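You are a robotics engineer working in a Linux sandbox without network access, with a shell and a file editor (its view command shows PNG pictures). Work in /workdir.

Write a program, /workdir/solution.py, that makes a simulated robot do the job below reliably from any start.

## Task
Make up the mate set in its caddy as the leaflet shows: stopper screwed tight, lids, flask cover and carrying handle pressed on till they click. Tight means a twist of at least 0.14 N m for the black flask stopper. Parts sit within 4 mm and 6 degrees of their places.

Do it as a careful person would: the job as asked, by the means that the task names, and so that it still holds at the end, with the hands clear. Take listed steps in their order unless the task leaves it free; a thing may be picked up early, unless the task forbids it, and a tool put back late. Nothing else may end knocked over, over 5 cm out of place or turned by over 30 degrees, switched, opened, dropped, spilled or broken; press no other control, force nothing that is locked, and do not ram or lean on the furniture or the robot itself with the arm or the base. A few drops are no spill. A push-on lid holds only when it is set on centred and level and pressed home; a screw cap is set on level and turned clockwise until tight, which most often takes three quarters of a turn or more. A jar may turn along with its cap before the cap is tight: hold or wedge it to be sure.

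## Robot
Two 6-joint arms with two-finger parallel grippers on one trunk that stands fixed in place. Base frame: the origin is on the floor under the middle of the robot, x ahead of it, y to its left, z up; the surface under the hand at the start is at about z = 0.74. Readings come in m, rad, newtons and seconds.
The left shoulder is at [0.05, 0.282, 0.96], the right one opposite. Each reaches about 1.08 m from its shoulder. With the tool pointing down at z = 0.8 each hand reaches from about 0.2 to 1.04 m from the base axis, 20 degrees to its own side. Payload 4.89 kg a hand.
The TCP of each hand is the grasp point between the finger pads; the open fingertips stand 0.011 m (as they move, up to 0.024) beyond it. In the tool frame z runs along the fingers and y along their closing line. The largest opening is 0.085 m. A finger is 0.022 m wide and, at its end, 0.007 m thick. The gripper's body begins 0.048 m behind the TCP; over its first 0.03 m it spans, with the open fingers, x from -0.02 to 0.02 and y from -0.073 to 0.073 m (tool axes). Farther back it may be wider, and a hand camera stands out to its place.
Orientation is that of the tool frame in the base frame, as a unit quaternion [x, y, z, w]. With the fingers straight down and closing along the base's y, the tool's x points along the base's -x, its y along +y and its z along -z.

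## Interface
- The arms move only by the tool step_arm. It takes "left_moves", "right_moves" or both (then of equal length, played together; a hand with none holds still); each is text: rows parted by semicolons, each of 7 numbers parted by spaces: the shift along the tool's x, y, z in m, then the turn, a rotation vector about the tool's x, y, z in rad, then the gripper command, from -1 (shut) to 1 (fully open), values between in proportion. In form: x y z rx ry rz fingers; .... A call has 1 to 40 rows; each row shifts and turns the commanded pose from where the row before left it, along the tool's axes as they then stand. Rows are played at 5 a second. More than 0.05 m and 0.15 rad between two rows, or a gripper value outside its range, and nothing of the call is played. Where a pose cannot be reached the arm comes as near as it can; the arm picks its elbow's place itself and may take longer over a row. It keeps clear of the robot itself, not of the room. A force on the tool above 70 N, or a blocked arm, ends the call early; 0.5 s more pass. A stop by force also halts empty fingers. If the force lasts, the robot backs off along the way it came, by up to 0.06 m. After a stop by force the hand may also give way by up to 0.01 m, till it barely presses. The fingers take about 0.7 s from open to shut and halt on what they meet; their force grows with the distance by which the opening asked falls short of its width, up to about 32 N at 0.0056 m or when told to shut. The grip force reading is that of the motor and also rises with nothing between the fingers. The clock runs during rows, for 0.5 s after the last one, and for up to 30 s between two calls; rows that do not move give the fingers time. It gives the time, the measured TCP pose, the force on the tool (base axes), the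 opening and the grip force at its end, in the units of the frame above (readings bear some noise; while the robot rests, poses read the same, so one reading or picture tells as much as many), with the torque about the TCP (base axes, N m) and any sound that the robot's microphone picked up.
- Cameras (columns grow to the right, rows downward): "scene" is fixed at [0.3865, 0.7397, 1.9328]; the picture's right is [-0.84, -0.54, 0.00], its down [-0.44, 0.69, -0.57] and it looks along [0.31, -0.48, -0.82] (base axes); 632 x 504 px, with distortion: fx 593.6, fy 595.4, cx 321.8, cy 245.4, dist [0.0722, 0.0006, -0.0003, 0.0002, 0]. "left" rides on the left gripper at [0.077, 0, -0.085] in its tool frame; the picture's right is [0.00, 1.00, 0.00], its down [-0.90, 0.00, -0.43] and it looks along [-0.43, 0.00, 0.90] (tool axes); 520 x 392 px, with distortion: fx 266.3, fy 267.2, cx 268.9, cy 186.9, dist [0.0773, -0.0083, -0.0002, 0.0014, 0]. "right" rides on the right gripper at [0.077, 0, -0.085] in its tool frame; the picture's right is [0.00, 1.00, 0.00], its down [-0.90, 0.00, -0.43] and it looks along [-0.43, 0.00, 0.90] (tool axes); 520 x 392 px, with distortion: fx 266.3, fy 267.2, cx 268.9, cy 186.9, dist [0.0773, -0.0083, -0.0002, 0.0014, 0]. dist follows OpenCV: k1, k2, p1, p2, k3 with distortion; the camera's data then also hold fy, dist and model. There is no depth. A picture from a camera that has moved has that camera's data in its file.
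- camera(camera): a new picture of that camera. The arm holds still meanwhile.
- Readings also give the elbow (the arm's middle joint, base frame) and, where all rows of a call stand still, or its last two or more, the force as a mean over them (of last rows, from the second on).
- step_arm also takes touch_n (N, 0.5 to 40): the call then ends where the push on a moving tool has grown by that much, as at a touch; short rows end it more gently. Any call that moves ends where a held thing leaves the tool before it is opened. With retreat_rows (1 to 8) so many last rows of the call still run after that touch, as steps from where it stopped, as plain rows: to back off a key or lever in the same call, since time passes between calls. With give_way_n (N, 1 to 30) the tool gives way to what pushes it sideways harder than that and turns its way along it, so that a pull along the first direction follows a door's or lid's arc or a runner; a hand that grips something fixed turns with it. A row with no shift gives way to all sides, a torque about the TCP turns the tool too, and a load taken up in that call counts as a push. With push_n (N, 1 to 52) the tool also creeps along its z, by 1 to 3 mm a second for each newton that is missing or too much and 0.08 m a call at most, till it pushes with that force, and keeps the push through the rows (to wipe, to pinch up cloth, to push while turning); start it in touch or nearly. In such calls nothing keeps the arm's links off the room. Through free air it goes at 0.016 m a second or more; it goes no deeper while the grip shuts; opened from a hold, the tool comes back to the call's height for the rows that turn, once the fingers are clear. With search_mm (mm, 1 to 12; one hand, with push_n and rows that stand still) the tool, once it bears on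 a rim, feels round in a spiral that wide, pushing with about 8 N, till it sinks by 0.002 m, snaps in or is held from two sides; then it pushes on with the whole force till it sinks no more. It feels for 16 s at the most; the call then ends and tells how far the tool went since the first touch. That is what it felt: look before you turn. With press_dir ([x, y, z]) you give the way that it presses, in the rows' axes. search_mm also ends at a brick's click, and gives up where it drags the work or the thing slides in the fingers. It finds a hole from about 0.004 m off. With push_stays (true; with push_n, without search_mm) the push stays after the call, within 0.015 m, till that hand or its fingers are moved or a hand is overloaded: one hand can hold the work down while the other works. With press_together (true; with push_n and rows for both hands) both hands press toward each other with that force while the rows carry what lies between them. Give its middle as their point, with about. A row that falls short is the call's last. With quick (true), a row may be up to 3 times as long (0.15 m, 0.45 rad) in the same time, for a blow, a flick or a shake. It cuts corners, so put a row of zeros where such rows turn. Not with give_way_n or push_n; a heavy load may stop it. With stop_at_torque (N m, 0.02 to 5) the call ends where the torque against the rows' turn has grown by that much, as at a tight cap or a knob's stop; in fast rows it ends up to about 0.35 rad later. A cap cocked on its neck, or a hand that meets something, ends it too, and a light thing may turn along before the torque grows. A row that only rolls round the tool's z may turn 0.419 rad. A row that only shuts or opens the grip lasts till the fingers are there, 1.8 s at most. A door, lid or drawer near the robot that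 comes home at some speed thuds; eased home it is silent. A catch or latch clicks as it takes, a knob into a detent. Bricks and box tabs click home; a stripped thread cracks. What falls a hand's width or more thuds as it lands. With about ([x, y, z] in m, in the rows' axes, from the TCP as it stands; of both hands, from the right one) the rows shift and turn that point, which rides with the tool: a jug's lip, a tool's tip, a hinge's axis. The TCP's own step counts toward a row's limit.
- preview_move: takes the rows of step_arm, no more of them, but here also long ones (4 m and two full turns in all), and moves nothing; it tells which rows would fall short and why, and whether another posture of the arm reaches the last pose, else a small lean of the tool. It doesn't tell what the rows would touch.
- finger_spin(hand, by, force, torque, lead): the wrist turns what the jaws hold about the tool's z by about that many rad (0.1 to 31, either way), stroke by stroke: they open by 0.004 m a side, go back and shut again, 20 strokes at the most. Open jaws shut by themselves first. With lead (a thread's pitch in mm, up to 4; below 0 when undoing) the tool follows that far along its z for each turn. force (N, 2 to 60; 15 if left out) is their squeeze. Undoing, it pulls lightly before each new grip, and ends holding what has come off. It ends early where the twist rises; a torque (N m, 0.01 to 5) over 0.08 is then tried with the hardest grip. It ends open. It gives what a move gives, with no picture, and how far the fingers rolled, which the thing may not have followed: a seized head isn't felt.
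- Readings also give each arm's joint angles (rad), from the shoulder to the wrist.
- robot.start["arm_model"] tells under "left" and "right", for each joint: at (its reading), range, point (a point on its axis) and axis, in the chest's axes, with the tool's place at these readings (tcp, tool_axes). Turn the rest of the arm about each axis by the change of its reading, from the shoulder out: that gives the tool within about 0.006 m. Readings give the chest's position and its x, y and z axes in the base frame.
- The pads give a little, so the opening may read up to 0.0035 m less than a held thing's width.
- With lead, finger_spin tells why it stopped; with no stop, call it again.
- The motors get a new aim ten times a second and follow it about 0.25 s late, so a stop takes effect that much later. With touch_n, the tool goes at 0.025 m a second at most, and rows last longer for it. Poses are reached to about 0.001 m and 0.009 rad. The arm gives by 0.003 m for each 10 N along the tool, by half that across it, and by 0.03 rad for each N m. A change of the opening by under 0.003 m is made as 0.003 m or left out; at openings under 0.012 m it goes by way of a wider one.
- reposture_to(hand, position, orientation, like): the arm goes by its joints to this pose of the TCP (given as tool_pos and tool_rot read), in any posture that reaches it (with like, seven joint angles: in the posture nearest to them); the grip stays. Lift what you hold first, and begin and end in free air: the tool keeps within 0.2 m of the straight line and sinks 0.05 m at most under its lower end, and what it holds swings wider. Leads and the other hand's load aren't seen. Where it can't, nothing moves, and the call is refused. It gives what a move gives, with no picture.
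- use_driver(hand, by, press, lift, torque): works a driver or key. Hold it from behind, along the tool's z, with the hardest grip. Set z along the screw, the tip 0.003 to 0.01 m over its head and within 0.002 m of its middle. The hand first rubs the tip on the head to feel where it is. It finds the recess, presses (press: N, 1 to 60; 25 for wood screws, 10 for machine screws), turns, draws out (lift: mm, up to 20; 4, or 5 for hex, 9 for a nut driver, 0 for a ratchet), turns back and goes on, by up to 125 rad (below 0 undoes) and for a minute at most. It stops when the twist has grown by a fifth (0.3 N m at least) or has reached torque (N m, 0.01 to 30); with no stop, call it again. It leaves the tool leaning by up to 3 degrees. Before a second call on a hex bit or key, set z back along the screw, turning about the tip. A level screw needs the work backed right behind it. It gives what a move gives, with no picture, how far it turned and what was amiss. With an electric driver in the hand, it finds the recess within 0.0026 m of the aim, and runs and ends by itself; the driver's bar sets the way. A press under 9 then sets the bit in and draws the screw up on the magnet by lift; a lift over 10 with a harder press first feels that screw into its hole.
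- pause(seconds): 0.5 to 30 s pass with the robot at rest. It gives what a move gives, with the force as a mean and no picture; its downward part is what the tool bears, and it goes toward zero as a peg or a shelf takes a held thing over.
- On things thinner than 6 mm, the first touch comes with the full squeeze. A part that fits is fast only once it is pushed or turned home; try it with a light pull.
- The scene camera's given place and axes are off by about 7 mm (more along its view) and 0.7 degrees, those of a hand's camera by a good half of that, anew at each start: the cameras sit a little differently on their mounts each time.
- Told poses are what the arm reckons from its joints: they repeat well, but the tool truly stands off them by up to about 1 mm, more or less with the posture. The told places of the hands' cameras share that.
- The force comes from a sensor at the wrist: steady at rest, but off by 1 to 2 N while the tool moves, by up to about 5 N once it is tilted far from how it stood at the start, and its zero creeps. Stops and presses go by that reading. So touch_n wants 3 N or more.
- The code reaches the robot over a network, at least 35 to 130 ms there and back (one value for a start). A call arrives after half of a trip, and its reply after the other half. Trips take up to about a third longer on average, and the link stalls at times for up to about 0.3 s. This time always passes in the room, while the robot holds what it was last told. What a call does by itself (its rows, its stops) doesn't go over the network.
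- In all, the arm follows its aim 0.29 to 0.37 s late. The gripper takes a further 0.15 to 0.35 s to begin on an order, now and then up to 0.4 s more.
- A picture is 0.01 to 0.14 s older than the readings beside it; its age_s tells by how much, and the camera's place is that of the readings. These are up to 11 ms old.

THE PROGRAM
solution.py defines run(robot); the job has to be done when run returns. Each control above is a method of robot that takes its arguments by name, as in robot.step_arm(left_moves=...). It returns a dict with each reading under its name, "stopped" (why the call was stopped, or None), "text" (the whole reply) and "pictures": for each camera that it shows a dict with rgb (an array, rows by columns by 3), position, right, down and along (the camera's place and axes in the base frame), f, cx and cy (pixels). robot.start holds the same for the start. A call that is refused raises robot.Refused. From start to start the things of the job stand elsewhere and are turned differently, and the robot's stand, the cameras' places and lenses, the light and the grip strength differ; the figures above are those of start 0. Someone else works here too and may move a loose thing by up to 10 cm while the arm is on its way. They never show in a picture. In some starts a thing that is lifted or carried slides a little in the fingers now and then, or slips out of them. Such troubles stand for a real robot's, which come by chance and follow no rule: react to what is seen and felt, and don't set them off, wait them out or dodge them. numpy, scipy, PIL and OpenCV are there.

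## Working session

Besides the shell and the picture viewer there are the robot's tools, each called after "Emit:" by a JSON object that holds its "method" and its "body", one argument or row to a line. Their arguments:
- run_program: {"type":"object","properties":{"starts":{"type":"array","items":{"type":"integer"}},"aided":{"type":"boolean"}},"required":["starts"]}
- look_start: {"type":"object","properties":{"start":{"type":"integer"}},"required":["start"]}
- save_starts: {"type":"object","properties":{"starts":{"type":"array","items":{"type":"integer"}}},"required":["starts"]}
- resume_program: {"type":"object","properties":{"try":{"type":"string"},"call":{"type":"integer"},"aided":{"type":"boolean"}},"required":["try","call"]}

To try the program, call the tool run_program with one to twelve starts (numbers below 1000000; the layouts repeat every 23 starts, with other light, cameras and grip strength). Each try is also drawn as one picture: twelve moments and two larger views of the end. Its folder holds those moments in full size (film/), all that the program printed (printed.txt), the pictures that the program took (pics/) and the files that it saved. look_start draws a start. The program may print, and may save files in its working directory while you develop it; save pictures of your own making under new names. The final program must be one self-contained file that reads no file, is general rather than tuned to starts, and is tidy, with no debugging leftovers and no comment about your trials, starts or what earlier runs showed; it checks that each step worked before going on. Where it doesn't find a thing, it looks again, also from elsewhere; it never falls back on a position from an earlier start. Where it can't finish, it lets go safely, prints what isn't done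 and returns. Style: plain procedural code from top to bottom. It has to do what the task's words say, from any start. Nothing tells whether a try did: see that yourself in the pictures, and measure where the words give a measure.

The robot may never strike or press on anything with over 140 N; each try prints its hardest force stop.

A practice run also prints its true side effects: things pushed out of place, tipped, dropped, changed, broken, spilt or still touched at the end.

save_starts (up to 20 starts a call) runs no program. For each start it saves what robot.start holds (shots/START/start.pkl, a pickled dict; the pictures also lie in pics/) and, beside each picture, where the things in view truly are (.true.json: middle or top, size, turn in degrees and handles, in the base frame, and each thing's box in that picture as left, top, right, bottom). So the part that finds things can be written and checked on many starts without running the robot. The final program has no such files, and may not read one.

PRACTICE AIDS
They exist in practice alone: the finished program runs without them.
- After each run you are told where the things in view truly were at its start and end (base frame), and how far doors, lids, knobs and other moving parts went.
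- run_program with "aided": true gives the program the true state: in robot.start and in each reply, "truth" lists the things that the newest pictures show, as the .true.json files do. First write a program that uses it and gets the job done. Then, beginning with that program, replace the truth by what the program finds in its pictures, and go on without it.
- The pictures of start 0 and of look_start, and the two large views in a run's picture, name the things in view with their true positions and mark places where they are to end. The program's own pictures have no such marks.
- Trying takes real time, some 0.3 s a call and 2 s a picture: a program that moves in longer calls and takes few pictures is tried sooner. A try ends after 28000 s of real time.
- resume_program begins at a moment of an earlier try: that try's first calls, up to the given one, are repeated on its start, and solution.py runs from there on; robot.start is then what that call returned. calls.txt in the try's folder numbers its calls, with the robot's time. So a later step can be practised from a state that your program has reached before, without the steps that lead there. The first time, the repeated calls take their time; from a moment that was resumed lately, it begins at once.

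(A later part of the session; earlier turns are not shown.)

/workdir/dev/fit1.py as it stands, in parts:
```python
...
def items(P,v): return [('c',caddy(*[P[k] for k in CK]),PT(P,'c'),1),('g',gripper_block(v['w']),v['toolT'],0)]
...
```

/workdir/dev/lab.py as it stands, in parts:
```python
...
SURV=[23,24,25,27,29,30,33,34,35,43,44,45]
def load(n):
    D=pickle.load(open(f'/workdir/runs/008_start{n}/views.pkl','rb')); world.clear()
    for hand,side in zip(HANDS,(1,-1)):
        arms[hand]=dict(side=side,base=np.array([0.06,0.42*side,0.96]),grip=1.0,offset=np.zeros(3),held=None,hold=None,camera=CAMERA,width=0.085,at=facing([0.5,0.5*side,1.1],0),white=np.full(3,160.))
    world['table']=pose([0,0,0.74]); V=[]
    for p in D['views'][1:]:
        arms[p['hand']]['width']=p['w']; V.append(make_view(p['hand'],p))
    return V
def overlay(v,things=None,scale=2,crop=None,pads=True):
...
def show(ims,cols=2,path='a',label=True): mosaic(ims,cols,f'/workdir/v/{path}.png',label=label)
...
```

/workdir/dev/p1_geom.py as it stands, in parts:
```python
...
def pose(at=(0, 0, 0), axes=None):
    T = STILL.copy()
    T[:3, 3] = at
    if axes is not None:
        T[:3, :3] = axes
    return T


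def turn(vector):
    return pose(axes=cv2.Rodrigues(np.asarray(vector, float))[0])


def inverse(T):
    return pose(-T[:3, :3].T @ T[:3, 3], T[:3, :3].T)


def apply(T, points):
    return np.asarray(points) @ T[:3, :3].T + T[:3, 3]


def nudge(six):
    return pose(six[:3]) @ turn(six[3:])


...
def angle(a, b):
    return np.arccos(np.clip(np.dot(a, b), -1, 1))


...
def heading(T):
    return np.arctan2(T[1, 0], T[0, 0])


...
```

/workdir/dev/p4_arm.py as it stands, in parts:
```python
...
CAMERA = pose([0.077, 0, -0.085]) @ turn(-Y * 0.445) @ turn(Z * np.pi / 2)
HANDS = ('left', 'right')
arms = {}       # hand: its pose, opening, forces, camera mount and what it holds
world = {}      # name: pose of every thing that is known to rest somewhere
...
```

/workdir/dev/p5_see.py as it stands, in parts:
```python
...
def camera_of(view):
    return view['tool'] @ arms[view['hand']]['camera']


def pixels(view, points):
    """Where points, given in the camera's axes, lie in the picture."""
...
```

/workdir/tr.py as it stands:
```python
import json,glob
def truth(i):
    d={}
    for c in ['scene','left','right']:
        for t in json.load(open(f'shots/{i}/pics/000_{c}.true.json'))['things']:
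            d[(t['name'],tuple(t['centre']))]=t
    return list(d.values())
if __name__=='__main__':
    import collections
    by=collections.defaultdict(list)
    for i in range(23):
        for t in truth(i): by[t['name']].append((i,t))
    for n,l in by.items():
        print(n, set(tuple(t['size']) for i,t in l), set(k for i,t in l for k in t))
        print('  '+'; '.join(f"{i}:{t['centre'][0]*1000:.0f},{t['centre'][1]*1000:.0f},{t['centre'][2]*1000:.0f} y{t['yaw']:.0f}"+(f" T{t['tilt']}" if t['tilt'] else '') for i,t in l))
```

View /workdir/start0/pics/000_scene.png

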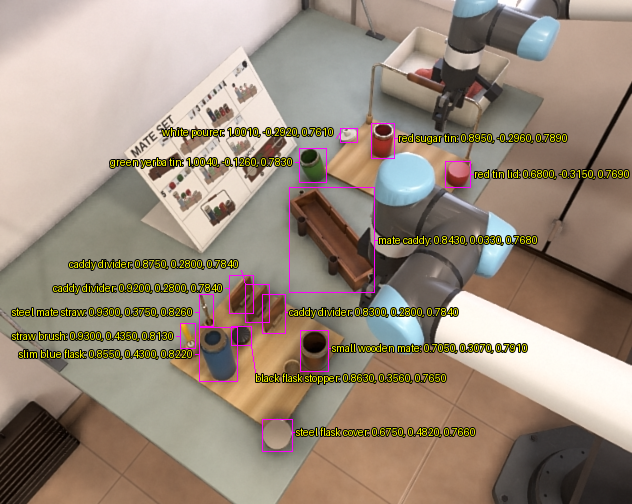

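```bash
cd /workdir; python tr.py; ls runs; ls v; cat dev/mos.py
```

```text
mate caddy {(0.313, 0.101, 0.056)} {'name', 'box', 'centre', 'tilt', 'foot_top_z', 'yaw', 'size'}
  0:843,33,768 y157; 1:830,-40,768 y-159; 2:778,126,768 y-177; 3:849,25,768 y178; 4:824,124,768 y37; 5:778,148,768 y91; 6:774,-160,768 y9; 7:845,97,768 y27; 8:833,-42,768 y-158; 9:799,-63,768 y-7; 10:825,-52,768 y-91; 11:860,47,768 y-32; 12:840,91,768 y-146; 13:818,163,768 y-10; 14:826,131,768 y-13; 15:857,-86,768 y6; 16:822,-66,768 y-4; 17:795,7,768 y9; 18:822,60,768 y161; 19:846,21,768 y-170; 20:809,123,768 y-157; 21:820,75,768 y35; 22:751,135,768 y-93
caddy divider {(0.006, 0.069, 0.066)} {'name', 'box', 'centre', 'tilt', 'foot_top_z', 'yaw', 'size'}
  0:830,280,784 y0; 0:875,280,784 y0; 0:920,280,784 y0; 1:830,180,784 y0; 1:875,180,784 y0; 1:920,180,784 y0; 2:830,330,784 y0; 2:875,330,784 y0; 2:920,330,784 y0; 3:826,176,784 y8; 3:871,182,784 y8; 3:916,188,784 y8; 4:828,378,784 y0; 4:873,379,784 y0; 4:918,379,784 y0; 5:830,380,784 y0; 5:875,380,784 y0; 5:920,380,784 y0; 6:829,187,784 y-1; 6:874,187,784 y-1; 6:919,186,784 y-1; 7:873,330,784 y-3; 7:918,328,784 y-3; 7:963,325,784 y-3; 8:825,189,784 y-3; 8:870,186,784 y-3; 8:915,184,784 y-3; 9:823,183,784 y2; 9:868,185,784 y2; 9:913,186,784 y2; 10:830,180,784 y0; 10:875,180,784 y0; 10:920,180,784 y0; 11:830,280,784 y0; 11:875,280,784 y0; 11:920,280,784 y0; 12:855,334,784 y1; 12:900,335,784 y1; 12:945,336,784 y1; 13:830,380,784 y0; 13:875,380,784 y0; 13:920,380,784 y0; 14:830,330,784 y0; 14:875,330,784 y0; 14:920,330,784 y0; 15:815,185,784 y2; 15:860,186,784 y2; 15:905,188,784 y2; 16:830,180,784 y0; 16:875,180,784 y0; 16:920,180,784 y0; 17:830,226,784 y0; 17:875,226,784 y0; 17:920,226,784 y0; 18:821,287,784 y-3; 18:866,284,784 y-3; 18:911,282,784 y-3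; 19:832,174,784 y2; 19:877,176,784 y2; 19:922,177,784 y2; 20:830,330,784 y0; 20:875,330,784 y0; 20:920,330,784 y0; 21:830,280,784 y0; 21:875,280,784 y0; 21:920,280,784 y0; 22:833,378,784 y1; 22:878,379,784 y1; 22:923,379,784 y1
slim blue flask {(0.056, 0.056, 0.142)} {'name', 'box', 'centre', 'tilt', 'foot_top_z', 'yaw', 'size'}
  0:855,430,822 y-90; 1:734,466,768 y-176 T90; 2:966,626,767 y175 T90; 3:827,341,822 y-168; 4:823,509,822 y-33; 5:878,557,822 y86; 6:785,365,822 y168; 7:875,444,822 y-179; 8:866,376,822 y0; 9:851,367,822 y-36; 10:853,481,767 y179 T90; 11:757,566,768 y-176 T90; 12:879,516,822 y-22; 13:830,499,822 y78; 14:870,504,822 y-79; 15:802,324,822 y-8; 16:854,270,822 y21; 17:846,409,822 y-168; 18:793,373,822 y82; 19:815,341,822 y-40; 20:1067,362,767 y93 T90; 21:821,568,767 y-178 T90; 22:720,666,767 y-175 T90
small wooden mate {(0.058, 0.058, 0.08)} {'name', 'box', 'centre', 'tilt', 'foot_top_z', 'yaw', 'size'}
  0:705,307,791 y-102; 1:751,161,791 y-135; 2:702,332,791 y-41; 3:743,162,791 y-82; 4:743,375,791 y-90; 5:746,410,791 y151; 6:736,168,791 y49; 7:762,316,791 y166; 8:742,166,791 y-18; 9:704,158,791 y-134; 10:702,133,791 y140; 11:705,272,791 y15; 12:746,357,791 y-49; 13:744,343,791 y45; 14:713,330,791 y-96; 15:720,165,791 y56; 16:735,137,791 y-104; 17:745,185,791 y-77; 18:736,289,791 y-93; 19:729,166,791 y173; 20:745,327,791 y-90; 21:745,277,791 y-90; 22:721,397,791 y90
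steel mate straw {(0.014, 0.014, 0.15)} {'name', 'box', 'centre', 'tilt', 'foot_top_z', 'yaw', 'size'}
  0:930,375,826 y-90; 1:930,275,826 y-90; 2:930,425,826 y-90; 3:912,284,826 y-82; 4:927,474,826 y-90; 5:930,475,826 y-90; 6:930,281,826 y-91; 7:979,419,826 y-93; 8:930,278,826 y-93; 9:920,281,826 y-88; 10:930,275,826 y-90; 11:930,375,826 y-90; 12:952,432,826 y-89; 13:930,475,826 y-90; 14:930,425,826 y-90; 15:911,283,826 y-88; 16:930,275,826 y-90; 17:930,321,826 y-90; 18:926,376,826 y-93; 19:929,273,826 y-88; 20:930,425,826 y-90; 21:930,375,826 y-90; 22:932,474,826 y-89
straw brush {(0.014, 0.014, 0.125)} {'name', 'box', 'centre', 'tilt', 'foot_top_z', 'yaw', 'size'}
  0:930,435,813 y-90; 1:930,335,814 y-90; 2:930,485,814 y-90; 3:904,343,813 y-82; 4:927,534,813 y-90; 5:930,535,813 y-90; 6:931,341,813 y-91; 7:982,479,813 y-93; 8:934,338,813 y-93; 9:918,341,813 y-88; 10:930,335,814 y-90; 11:930,435,814 y-90; 12:951,492,813 y-89; 13:930,535,813 y-90; 14:930,485,813 y-90; 15:909,343,813 y-88; 16:930,335,813 y-90; 17:930,381,813 y-90; 18:930,436,813 y-93; 19:927,333,813 y-88; 20:930,485,814 y-90; 21:930,435,814 y-90; 22:931,534,814 y-89
green yerba tin {(0.057, 0.057, 0.076)} {'name', 'box', 'centre', 'tilt', 'foot_top_z', 'yaw', 'size'}
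  0:1004,-126,783 y135 T14; 1:895,-314,789 y2; 2:1036,-203,769 y94 T90; 3:871,-302,789 y83; 4:899,-78,789 y-5; 5:1003,9,778 y-87; 6:1020,-338,783 y-86 T13; 7:1017,-22,769 y9 T90; 8:942,-226,784 y135 T16; 9:895,-276,789 y85; 10:839,-267,789 y-108; 11:1076,-170,769 y-100 T90; 12:922,-123,789 y51; 13:910,-54,789 y-133; 14:944,-77,784 y123 T17; 15:1010,-313,784 y-131 T18; 16:892,-348,789 y87; 17:891,-208,789 y-122; 18:853,-162,789 y156; 19:861,-305,789 y175; 20:910,-145,789 y-90; 21:910,-195,789 y-90; 22:910,-95,789 y-90
white pourer {(0.05, 0.05, 0.026)} {'name', 'box', 'centre', 'tilt', 'foot_top_z', 'yaw', 'size'}
  0:1001,-292,761 y1 T23; 0:819,-299,764 y-70; 1:812,-352,764 y-23; 1:974,-368,764 y-173; 2:791,-146,764 y-89; 2:791,-228,764 y135; 3:996,-185,753 y137; 3:1005,-360,760 y145 T20; 4:823,-161,764 y53; 4:984,-146,764 y-179; 5:883,-29,758 y-34 T16; 5:1012,-161,755 y-77 T5; 6:863,-303,764 y93; 6:825,-390,764 y-90; 7:911,-160,764 y-180; 7:844,-236,764 y139; 8:768,-291,764 y149; 8:825,-390,764 y-90; 9:894,-354,764 y-90; 9:999,-245,759 y-125 T17; 10:1006,-356,760 y-135 T22; 10:827,-392,764 y-91; 11:925,-158,764 y8; 11:1001,-257,762 y75 T30; 12:756,-107,764 y-61; 12:825,-240,764 y-90; 13:777,-80,764 y129; 13:864,-210,764 y-6; 14:817,-127,764 y-6; 14:813,-236,764 y-92; 15:874,-253,764 y140; 15:846,-380,764 y140; 16:852,-252,764 y-161; 16:825,-390,764 y-90; 17:1010,-198,758 y75 T16; 17:825,-340,764 y-90; 18:1005,-122,753 y12; 18:820,-313,764 y52; 19:1002,-379,761 y70 T25; 19:1001,-275,761 y-107 T26; 20:913,-240,764 y113; 20:815,-258,764 y101; 21:816,-137,760 y64 T21; 21:918,-288,764 y-166; 22:777,-222,764 y93; 22:995,-50,759 y-101 T19
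red sugar tin {(0.057, 0.057, 0.076)} {'name', 'box', 'centre', 'tilt', 'foot_top_z', 'yaw', 'size'}
  0:895,-296,789 y83; 1:1013,-270,784 y-162 T16; 2:879,-239,789 y-89; 3:910,-390,789 y-90; 4:910,-190,789 y-90; 5:923,-119,789 y101; 6:997,-175,778 y152; 7:1005,-228,789 y-109; 8:927,-371,789 y2; 9:976,-390,789 y-37; 10:945,-181,768 y169 T90; 11:911,-289,789 y-94; 12:982,-254,789 y119; 13:952,-174,789 y-139; 14:999,-197,785 y-141 T20; 15:956,-413,789 y178; 16:1010,-270,784 y-169 T19; 17:1021,-330,783 y-17 T13; 18:1018,-274,783 y-64 T14; 19:832,-414,789 y-93; 20:1011,-161,784 y-56 T18; 21:1012,-208,784 y-76 T17; 22:986,-128,789 y85
black flask stopper {(0.04, 0.04, 0.029)} {'name', 'centre', 'tilt', 'foot_top_z', 'yaw', 'size'}
  0:863,356,765 y-65; 1:692,281,765 y-46; 2:661,493,754 y21; 3:746,265,765 y87; 4:694,461,766 y-121 T4; 5:829,451,765 y-86; 6:915,435,754 y77 T180; 7:743,408,766 y-13 T4; 8:777,274,765 y-160; 9:967,230,754 y-179; 10:641,285,760 y-87 T90; 11:866,405,765 y17; 12:674,518,758 y-55 T62; 13:730,455,767 y180; 14:644,461,760 y-90 T90; 15:731,294,765 y28; 16:761,321,765 y-15; 17:794,313,765 y5; 18:877,365,765 y-65; 19:651,252,754 y-74; 20:990,520,754 y-82; 21:643,412,760 y86 T90; 22:873,616,760 y179 T90
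steel flask cover {(0.057, 0.057, 0.04)} {'name', 'box', 'centre', 'tilt', 'foot_top_z', 'yaw', 'size'}
  0:675,482,766 y125 T13; 1:684,389,766 y76 T14; 2:825,520,771 y24; 3:725,374,769 y97 T20; 4:669,547,769 y-62 T23; 5:731,548,771 y92; 6:673,340,769 y-166 T22; 7:882,549,767 y134 T15; 8:673,345,768 y-1 T20; 9:747,396,767 y54 T17; 10:763,338,771 y37; 11:667,471,766 y50 T14; 12:789,495,771 y-155; 13:979,415,767 y-63 T15; 14:785,495,771 y-165; 15:693,391,768 y-19 T20; 16:671,347,769 y-45 T21; 17:675,443,766 y-18 T12; 18:756,472,771 y70; 19:726,336,771 y-76; 20:722,505,771 y-128; 21:934,499,767 y1 T15; 22:688,568,768 y109 T17
green tin lid {(0.058, 0.058, 0.037)} {'name', 'box', 'centre', 'tilt', 'foot_top_z', 'yaw', 'size'}
  0:664,-148,764 y5 T13; 1:652,-381,765 y-138 T15; 2:671,-137,769 y140; 3:672,-236,764 y-173 T13; 4:744,-71,769 y-153; 5:677,-90,769 y8; 6:695,-299,769 y-92; 7:727,-84,764 y33 T13; 8:669,-260,765 y-124 T15; 9:659,-278,767 y-65 T19; 10:694,-233,765 y-72 T15; 11:701,-155,769 y34; 12:655,-117,765 y-49 T14; 13:656,-98,767 y167 T21; 14:668,-98,766 y178 T16; 15:745,-232,765 y-137 T15; 16:729,-314,769 y-78; 17:703,-233,769 y-84; 18:663,-181,768 y92 T22; 19:709,-253,769 y18; 20:659,-99,764 y64 T13; 21:681,-145,765 y136 T15; 22:689,-99,769 y73
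red tin lid {(0.058, 0.058, 0.037)} {'name', 'box', 'centre', 'tilt', 'foot_top_z', 'yaw', 'size'}
  0:680,-315,769 y-91; 1:688,-248,766 y-79 T17; 2:680,-226,769 y-166; 3:653,-393,765 y-110 T16; 4:740,-190,769 y180; 5:740,-190,769 y180; 6:695,-390,769 y-101; 7:711,-251,767 y135 T21; 8:726,-391,769 y-59; 9:719,-386,769 y48; 10:736,-356,769 y152; 11:727,-264,769 y72; 12:661,-241,767 y112 T20; 13:661,-212,767 y90 T20; 14:728,-232,769 y178; 15:700,-359,769 y21; 16:740,-390,769 y180; 17:657,-338,766 y-101 T18; 18:675,-311,769 y96; 19:738,-356,769 y-38; 20:726,-198,769 y134; 21:723,-278,769 y153; 22:661,-207,767 y97 T21
003_start0
004_start4
005_start4
006_start16
007_start12
007_start15
007_start16
007_start18
008_start23
008_start24
008_start25
008_start27
008_start29
008_start30
008_start33
008_start34
008_start35
008_start43
008_start44
008_start45
a.png
b.png
sc0.png
sc1.png
sc2.png
sc3.png
import numpy as np,cv2
from PIL import Image
def mosaic(ims,cols,path,scale=1,label=True):
    ims=[cv2.resize(np.ascontiguousarray(a),None,fx=scale,fy=scale,interpolation=cv2.INTER_CUBIC if scale>=1 else cv2.INTER_AREA) for a in ims]
    H=max(a.shape[0] for a in ims); W=max(a.shape[1] for a in ims)
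    rows=(len(ims)+cols-1)//cols; out=np.zeros((H*rows,W*cols,3),np.uint8)
    for i,a in enumerate(ims):
        if a.ndim==2: a=np.dstack([a]*3)
        if label: cv2.putText(a,str(i if label is True else label[i]),(4,16),0,0.55,(255,255,0),2)
        out[i//cols*H:i//cols*H+a.shape[0],i%cols*W:i%cols*W+a.shape[1]]=a
    Image.fromarray(out).save(path)
```

```bash
cd /workdir; cat dev/x1.py; sed -n 1,12p runs/008_start23/calls.txt; ls runs/008_start23 runs/008_start23/pics | head -30; python - <<'E'
import pickle
D=pickle.load(open('/workdir/runs/008_start23/views.pkl','rb'))
print({k:(v if k not in('arm_model',) else '..') for k,v in D['start'].items()})
p=D['views'][1]; print({k:v for k,v in p.items() if k!='rgb'})
E
```

```text
exec(open('/workdir/dev/lab.py').read())
out={}
for n in SURV:
    V=load(n); t0=time.time()
    for h in HANDS: find_mount(h,[v for v in V if v['hand']==h][1:4])
    m0={h:arms[h]['mount'].copy() for h in HANDS}
    tr=truth(n); d=sorted([t for t in tr if 'divider' in t['name']],key=lambda t:t['centre'][0])[1]
    LB=flat(*d['centre'][:2],0.751,np.radians(d['yaw']))@pose([-0.06,0.075,0])
    c=[t for t in tr if t['name']=='mate caddy'][0]; C=flat(*c['centre'][:2],0.74,np.radians(c['yaw']))@pose([0,0.0105,0])
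    P={'left board':LB,'caddy':C}
    for k,x in zip(DIVIDERS,(15,60,105)): P[k]=LB@pose([x*MM,-0.075,0])
    for t in tr:
        k=SHORT[t['name']]
        if k=='pourer': k='pourer 2' if 'pourer 1' in P else 'pourer 1'
        if k in MODELS and k not in P and not t['tilt']: P[k]=pose(np.array(t['centre'])-Z*t['size'][2]/2)
    world.update(P)
    Q=fit(V,{k:(T,np.eye(4),FLAT) for k,T in P.items() if k not in('straw','brush')},(8,6,4,3,2,2),HANDS); world.update(Q)
    print(n,'%.1fs'%(time.time()-t0),*[m0[h]*1000 for h in HANDS],'->',*[arms[h]['mount']*1000 for h in HANDS])
    print('     ',*[(k[:7],difference(P[k],Q[k])[:2]*1000) for k in ('caddy','left board','mate','red lid','green tin') if k in Q])
    out[n]=(dict(world),{h:arms[h]['mount'] for h in HANDS})
    if n==34: show([overlay(V[i],scale=1.5) for i in (0,3,6,9)])
pickle.dump(out,open('x1.pkl','wb'))
1 1.5 s step_arm
2 2.9 s step_arm
3 5.6 s step_arm
4 8.8 s step_arm
5 8.8 s camera
6 11.8 s step_arm
7 11.9 s camera
8 14.3 s step_arm
9 14.3 s camera
10 18.5 s step_arm
11 18.6 s camera
12 25.1 s step_arm
runs/008_start23:
calls.txt
film
film.png
pics
printed.txt
solution.py
views.pkl

runs/008_start23/pics:
000_left.json
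000_left.png
000_right.json
000_right.png
000_scene.json
000_scene.png
006_scene.json
006_scene.png
008_left.json
008_left.png
011_left.json
011_left.png
013_left.json
013_left.png
016_left.json
016_left.png
018_left.json
018_left.png
021_left.json
021_left.png
{'stopped': None, 'text': 't: 0.0\nleft_tool_pos: [0.5852, 0.3463, 0.9948]\nleft_tool_rot: [0.001, 1.0, 0.0, 0.0]\nleft_force: [0.0, 0.0, 0.0]\nleft_moment: [0.0, 0.0, 0.0]\nleft_gripper_width: 0.0853\nleft_gripper_force: 0.1\nleft_joint angles: [-0.117, 0.115, 0.0, 1.836, 1.951, 1.571, -0.119]\nleft_elbow: [0.1092, 0.4191, 1.382]\nright_tool_pos: [0.5235, -0.1998, 1.0281]\nright_tool_rot: [0.0, 1.0, 0.0, 0.001]\nright_force: [0.0, 0.0, 0.0]\nright_moment: [0.0, 0.0, 0.0]\nright_gripper_width: 0.0853\nright_gripper_force: 0.0\nright_joint angles: [0.18, 0.049, 0.0, 1.82, 1.869, 1.571, 0.178]\nright_elbow: [0.0789, -0.409, 1.3849]\nchest position: [0.0002, 0.0001, 0.9598]\nchest axes: [[1.0, -0.0004, 0.0], [0.0004, 1.0, 0.0], [0.0, 0.0, 1.0]]', 't': 0.0, 'left_tool_pos': [0.5852, 0.3463, 0.9948], 'left_tool_rot': [0.001, 1.0, 0.0, 0.0], 'left_force': [0.0, 0.0, 0.0], 'left_moment': [0.0, 0.0, 0.0], 'left_gripper_width': 0.0853, 'left_gripper_force': 0.1, 'left_joint angles': [-0.117, 0.115, 0.0, 1.836, 1.951, 1.571, -0.119], 'left_elbow': [0.1092, 0.4191, 1.382], 'right_tool_pos': [0.5235, -0.1998, 1.0281], 'right_tool_rot': [0.0, 1.0, 0.0, 0.001], 'right_force': [0.0, 0.0, 0.0], 'right_moment': [0.0, 0.0, 0.0], 'right_gripper_width': 0.0853, 'right_gripper_force': 0.0, 'right_joint angles': [0.18, 0.049, 0.0, 1.82, 1.869, 1.571, 0.178], 'right_elbow': [0.0789, -0.409, 1.3849], 'chest position': [0.0002, 0.0001, 0.9598], 'chest axes': [[1.0, -0.0004, 0.0], [0.0004, 1.0, 0.0], [0.0, 0.0, 1.0]], 'arm_model': '..'}
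{'position': array([0.644 , 0.3895, 1.1742]), 'right': array([0.0032, 1.    , 0.0025]), 'down': array([ 0.9027, -0.0039,  0.4303]), 'along': array([ 4.303e-01,  7.000e-04, -9.027e-01]), 'f': 266.3, 'cx': 268.9, 'cy': 186.9, 'fy': 267.2, 'dist': array([ 0.0773, -0.0083, -0.0002,  0.0014,  0.    ]), 'model': 'radial', 'age_s': 0.02, 'hand': 'left', 'w': 0.085, 'tool': array([[-0.999998,  0.002   ,  0.      ,  0.7202  ],
       [ 0.002   ,  0.999998,  0.      ,  0.3903  ],
       [ 0.      ,  0.      , -1.      ,  1.0901  ],
       [ 0.      ,  0.      ,  0.      ,  1.      ]]), 'goal': array([[-1.0000000e+00,  0.0000000e+00,  1.2246468e-16,  7.2000000e-01],
       [ 0.0000000e+00,  1.0000000e+00,  0.0000000e+00,  3.9000000e-01],
       [-1.2246468e-16,  0.0000000e+00, -1.0000000e+00,  1.0900000e+00],
       [ 0.0000000e+00,  0.0000000e+00,  0.0000000e+00,  1.0000000e+00]])}
```

```bash
cd /workdir/dev; export OMP_NUM_THREADS=1 OPENBLAS_NUM_THREADS=1; cat > x9.py <<'E'
exec(open('/workdir/dev/lab.py').read())
ims=[]
for n in SURV:
    W,m=pickle.load(open(f'/tmp/w{n}.pkl','rb'))
    s=''
    for k in ('left board','right board','leaflet'):
        if k in W: s+=' %s %s y%.1f t%.1f'%(k[:5],W[k][:3,3]*1000,np.degrees(heading(W[k])),np.degrees(angle(W[k][:3,2],Z)))
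    print(n,s)
    if n in (23,29,33):
        V=load(n); world.update(W)
        for h in HANDS: arms[h]['camera']=CAMERA@nudge(m[h])
        ims+=[overlay(V[i],scale=1) for i in (1,7)]
show(ims,2)
E
python x9.py
```

```text
23  left  [820.6 354.2 751.1] y-0.0 t0.0 right [ 829.4 -268.8  750.1] y-0.1 t0.0 leafl [1097.8   17.1  740.9] y3.0 t24.3
24  left  [818.8 254.5 750.7] y-0.1 t0.0 right [ 828.3 -371.6  751.2] y0.1 t0.0 leafl [1079.1  105.   747.2] y5.1 t26.8
25  left  [818.5 403.2 750.4] y0.1 t0.0 right [ 798.2 -222.5  750.6] y1.7 t0.0
27  left  [817.9 451.8 750.7] y0.5 t0.0 right [ 830.4 -170.7  750.8] y-0.1 t0.0 leafl [1049.6  305.   746.6] y-4.0 t33.6
29  left  [820.4 262.2 750.6] y-1.1 t0.0 right [ 828.9 -369.5  750.7] y-0.1 t0.0
30  left  [867.7 405.9 750.8] y-3.4 t0.0 right [ 879.1 -220.9  751. ] y-0.1 t0.0
33  left  [819.8 254.5 751.2] y0.1 t0.0 right [ 833.5 -370.7  751.1] y-1.1 t0.0
34  left  [819.9 355.1 750.9] y-0.1 t0.0 right [ 832.  -264.   751.2] y-4.0 t0.0 leafl [1078.    81.8  749.8] y4.1 t28.5
35  left  [843.5 410.4 751.3] y1.5 t0.0 right [ 829.3 -220.8  751. ] y-0.1 t0.0 leafl [1075.4   61.1  753.7] y2.9 t29.9
43  left  [819.5 403.8 750.9] y0.1 t0.0 right [ 829.7 -219.8  750.7] y0.1 t0.0 leafl [1063.1  181.3  744.1] y-5.2 t28.1
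44  left  [819.8 355.7 751. ] y0.1 t0.0 right [ 831.3 -270.2  751.2] y0.2 t0.0 leafl [1069.6  106.7  742.6] y-9.9 t24.1
45  left  [821.4 452.9 750.8] y0.8 t0.0 right [ 830.  -170.7  750.8] y0.1 t0.0 leafl [1078.8  264.6  744.9] y1.0 t25.8
```

View /workdir/v/a.png

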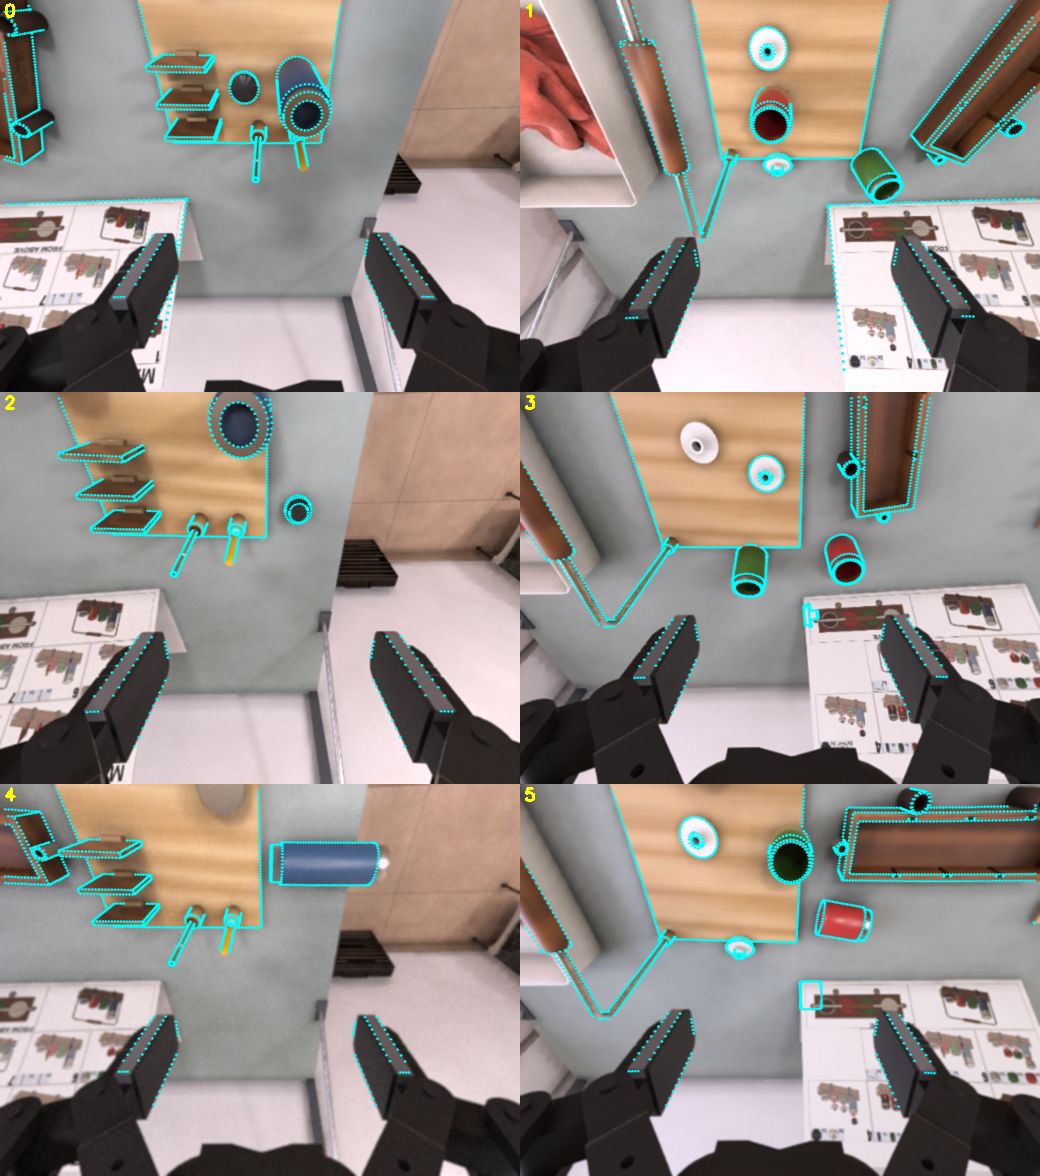

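```bash
cd /workdir/dev; export OMP_NUM_THREADS=1 OPENBLAS_NUM_THREADS=1; cat > x9.py <<'E'
exec(open('/workdir/dev/lab.py').read())
ims=[]
for n in (29,34):
    W,m=pickle.load(open(f'/tmp/w{n}.pkl','rb'))
    V=load(n); world.update(W)
    for h in HANDS: arms[h]['camera']=CAMERA@nudge(m[h])
    # rectify onto plane through x=1.075 tilted 30
    for i in (1,2,4,7,8,10):
        v=V[i]; T=pose([1.075,0,0.74])@turn(Y*0.5236)
        yy,zz=np.meshgrid(np.arange(0.45,-0.35,-0.002),np.arange(0.34,-0.06,-0.002))
        P=apply(T,np.stack([0*yy,yy,zz],-1))
        g=pixels(v,apply(inverse(camera_of(v)),P)).astype(np.float32)
        im=np.clip(cv2.remap(v['image'],g,None,cv2.INTER_LINEAR),0,255).astype(np.uint8)
        for k in range(0,400,50): im[:,k+25]=im[:,k+25]//2
        for k in (20,170): im[k]=im[k]//2
        ims.append(im)
show(ims,3)
E
python x9.py
```

```text
(no output)
```

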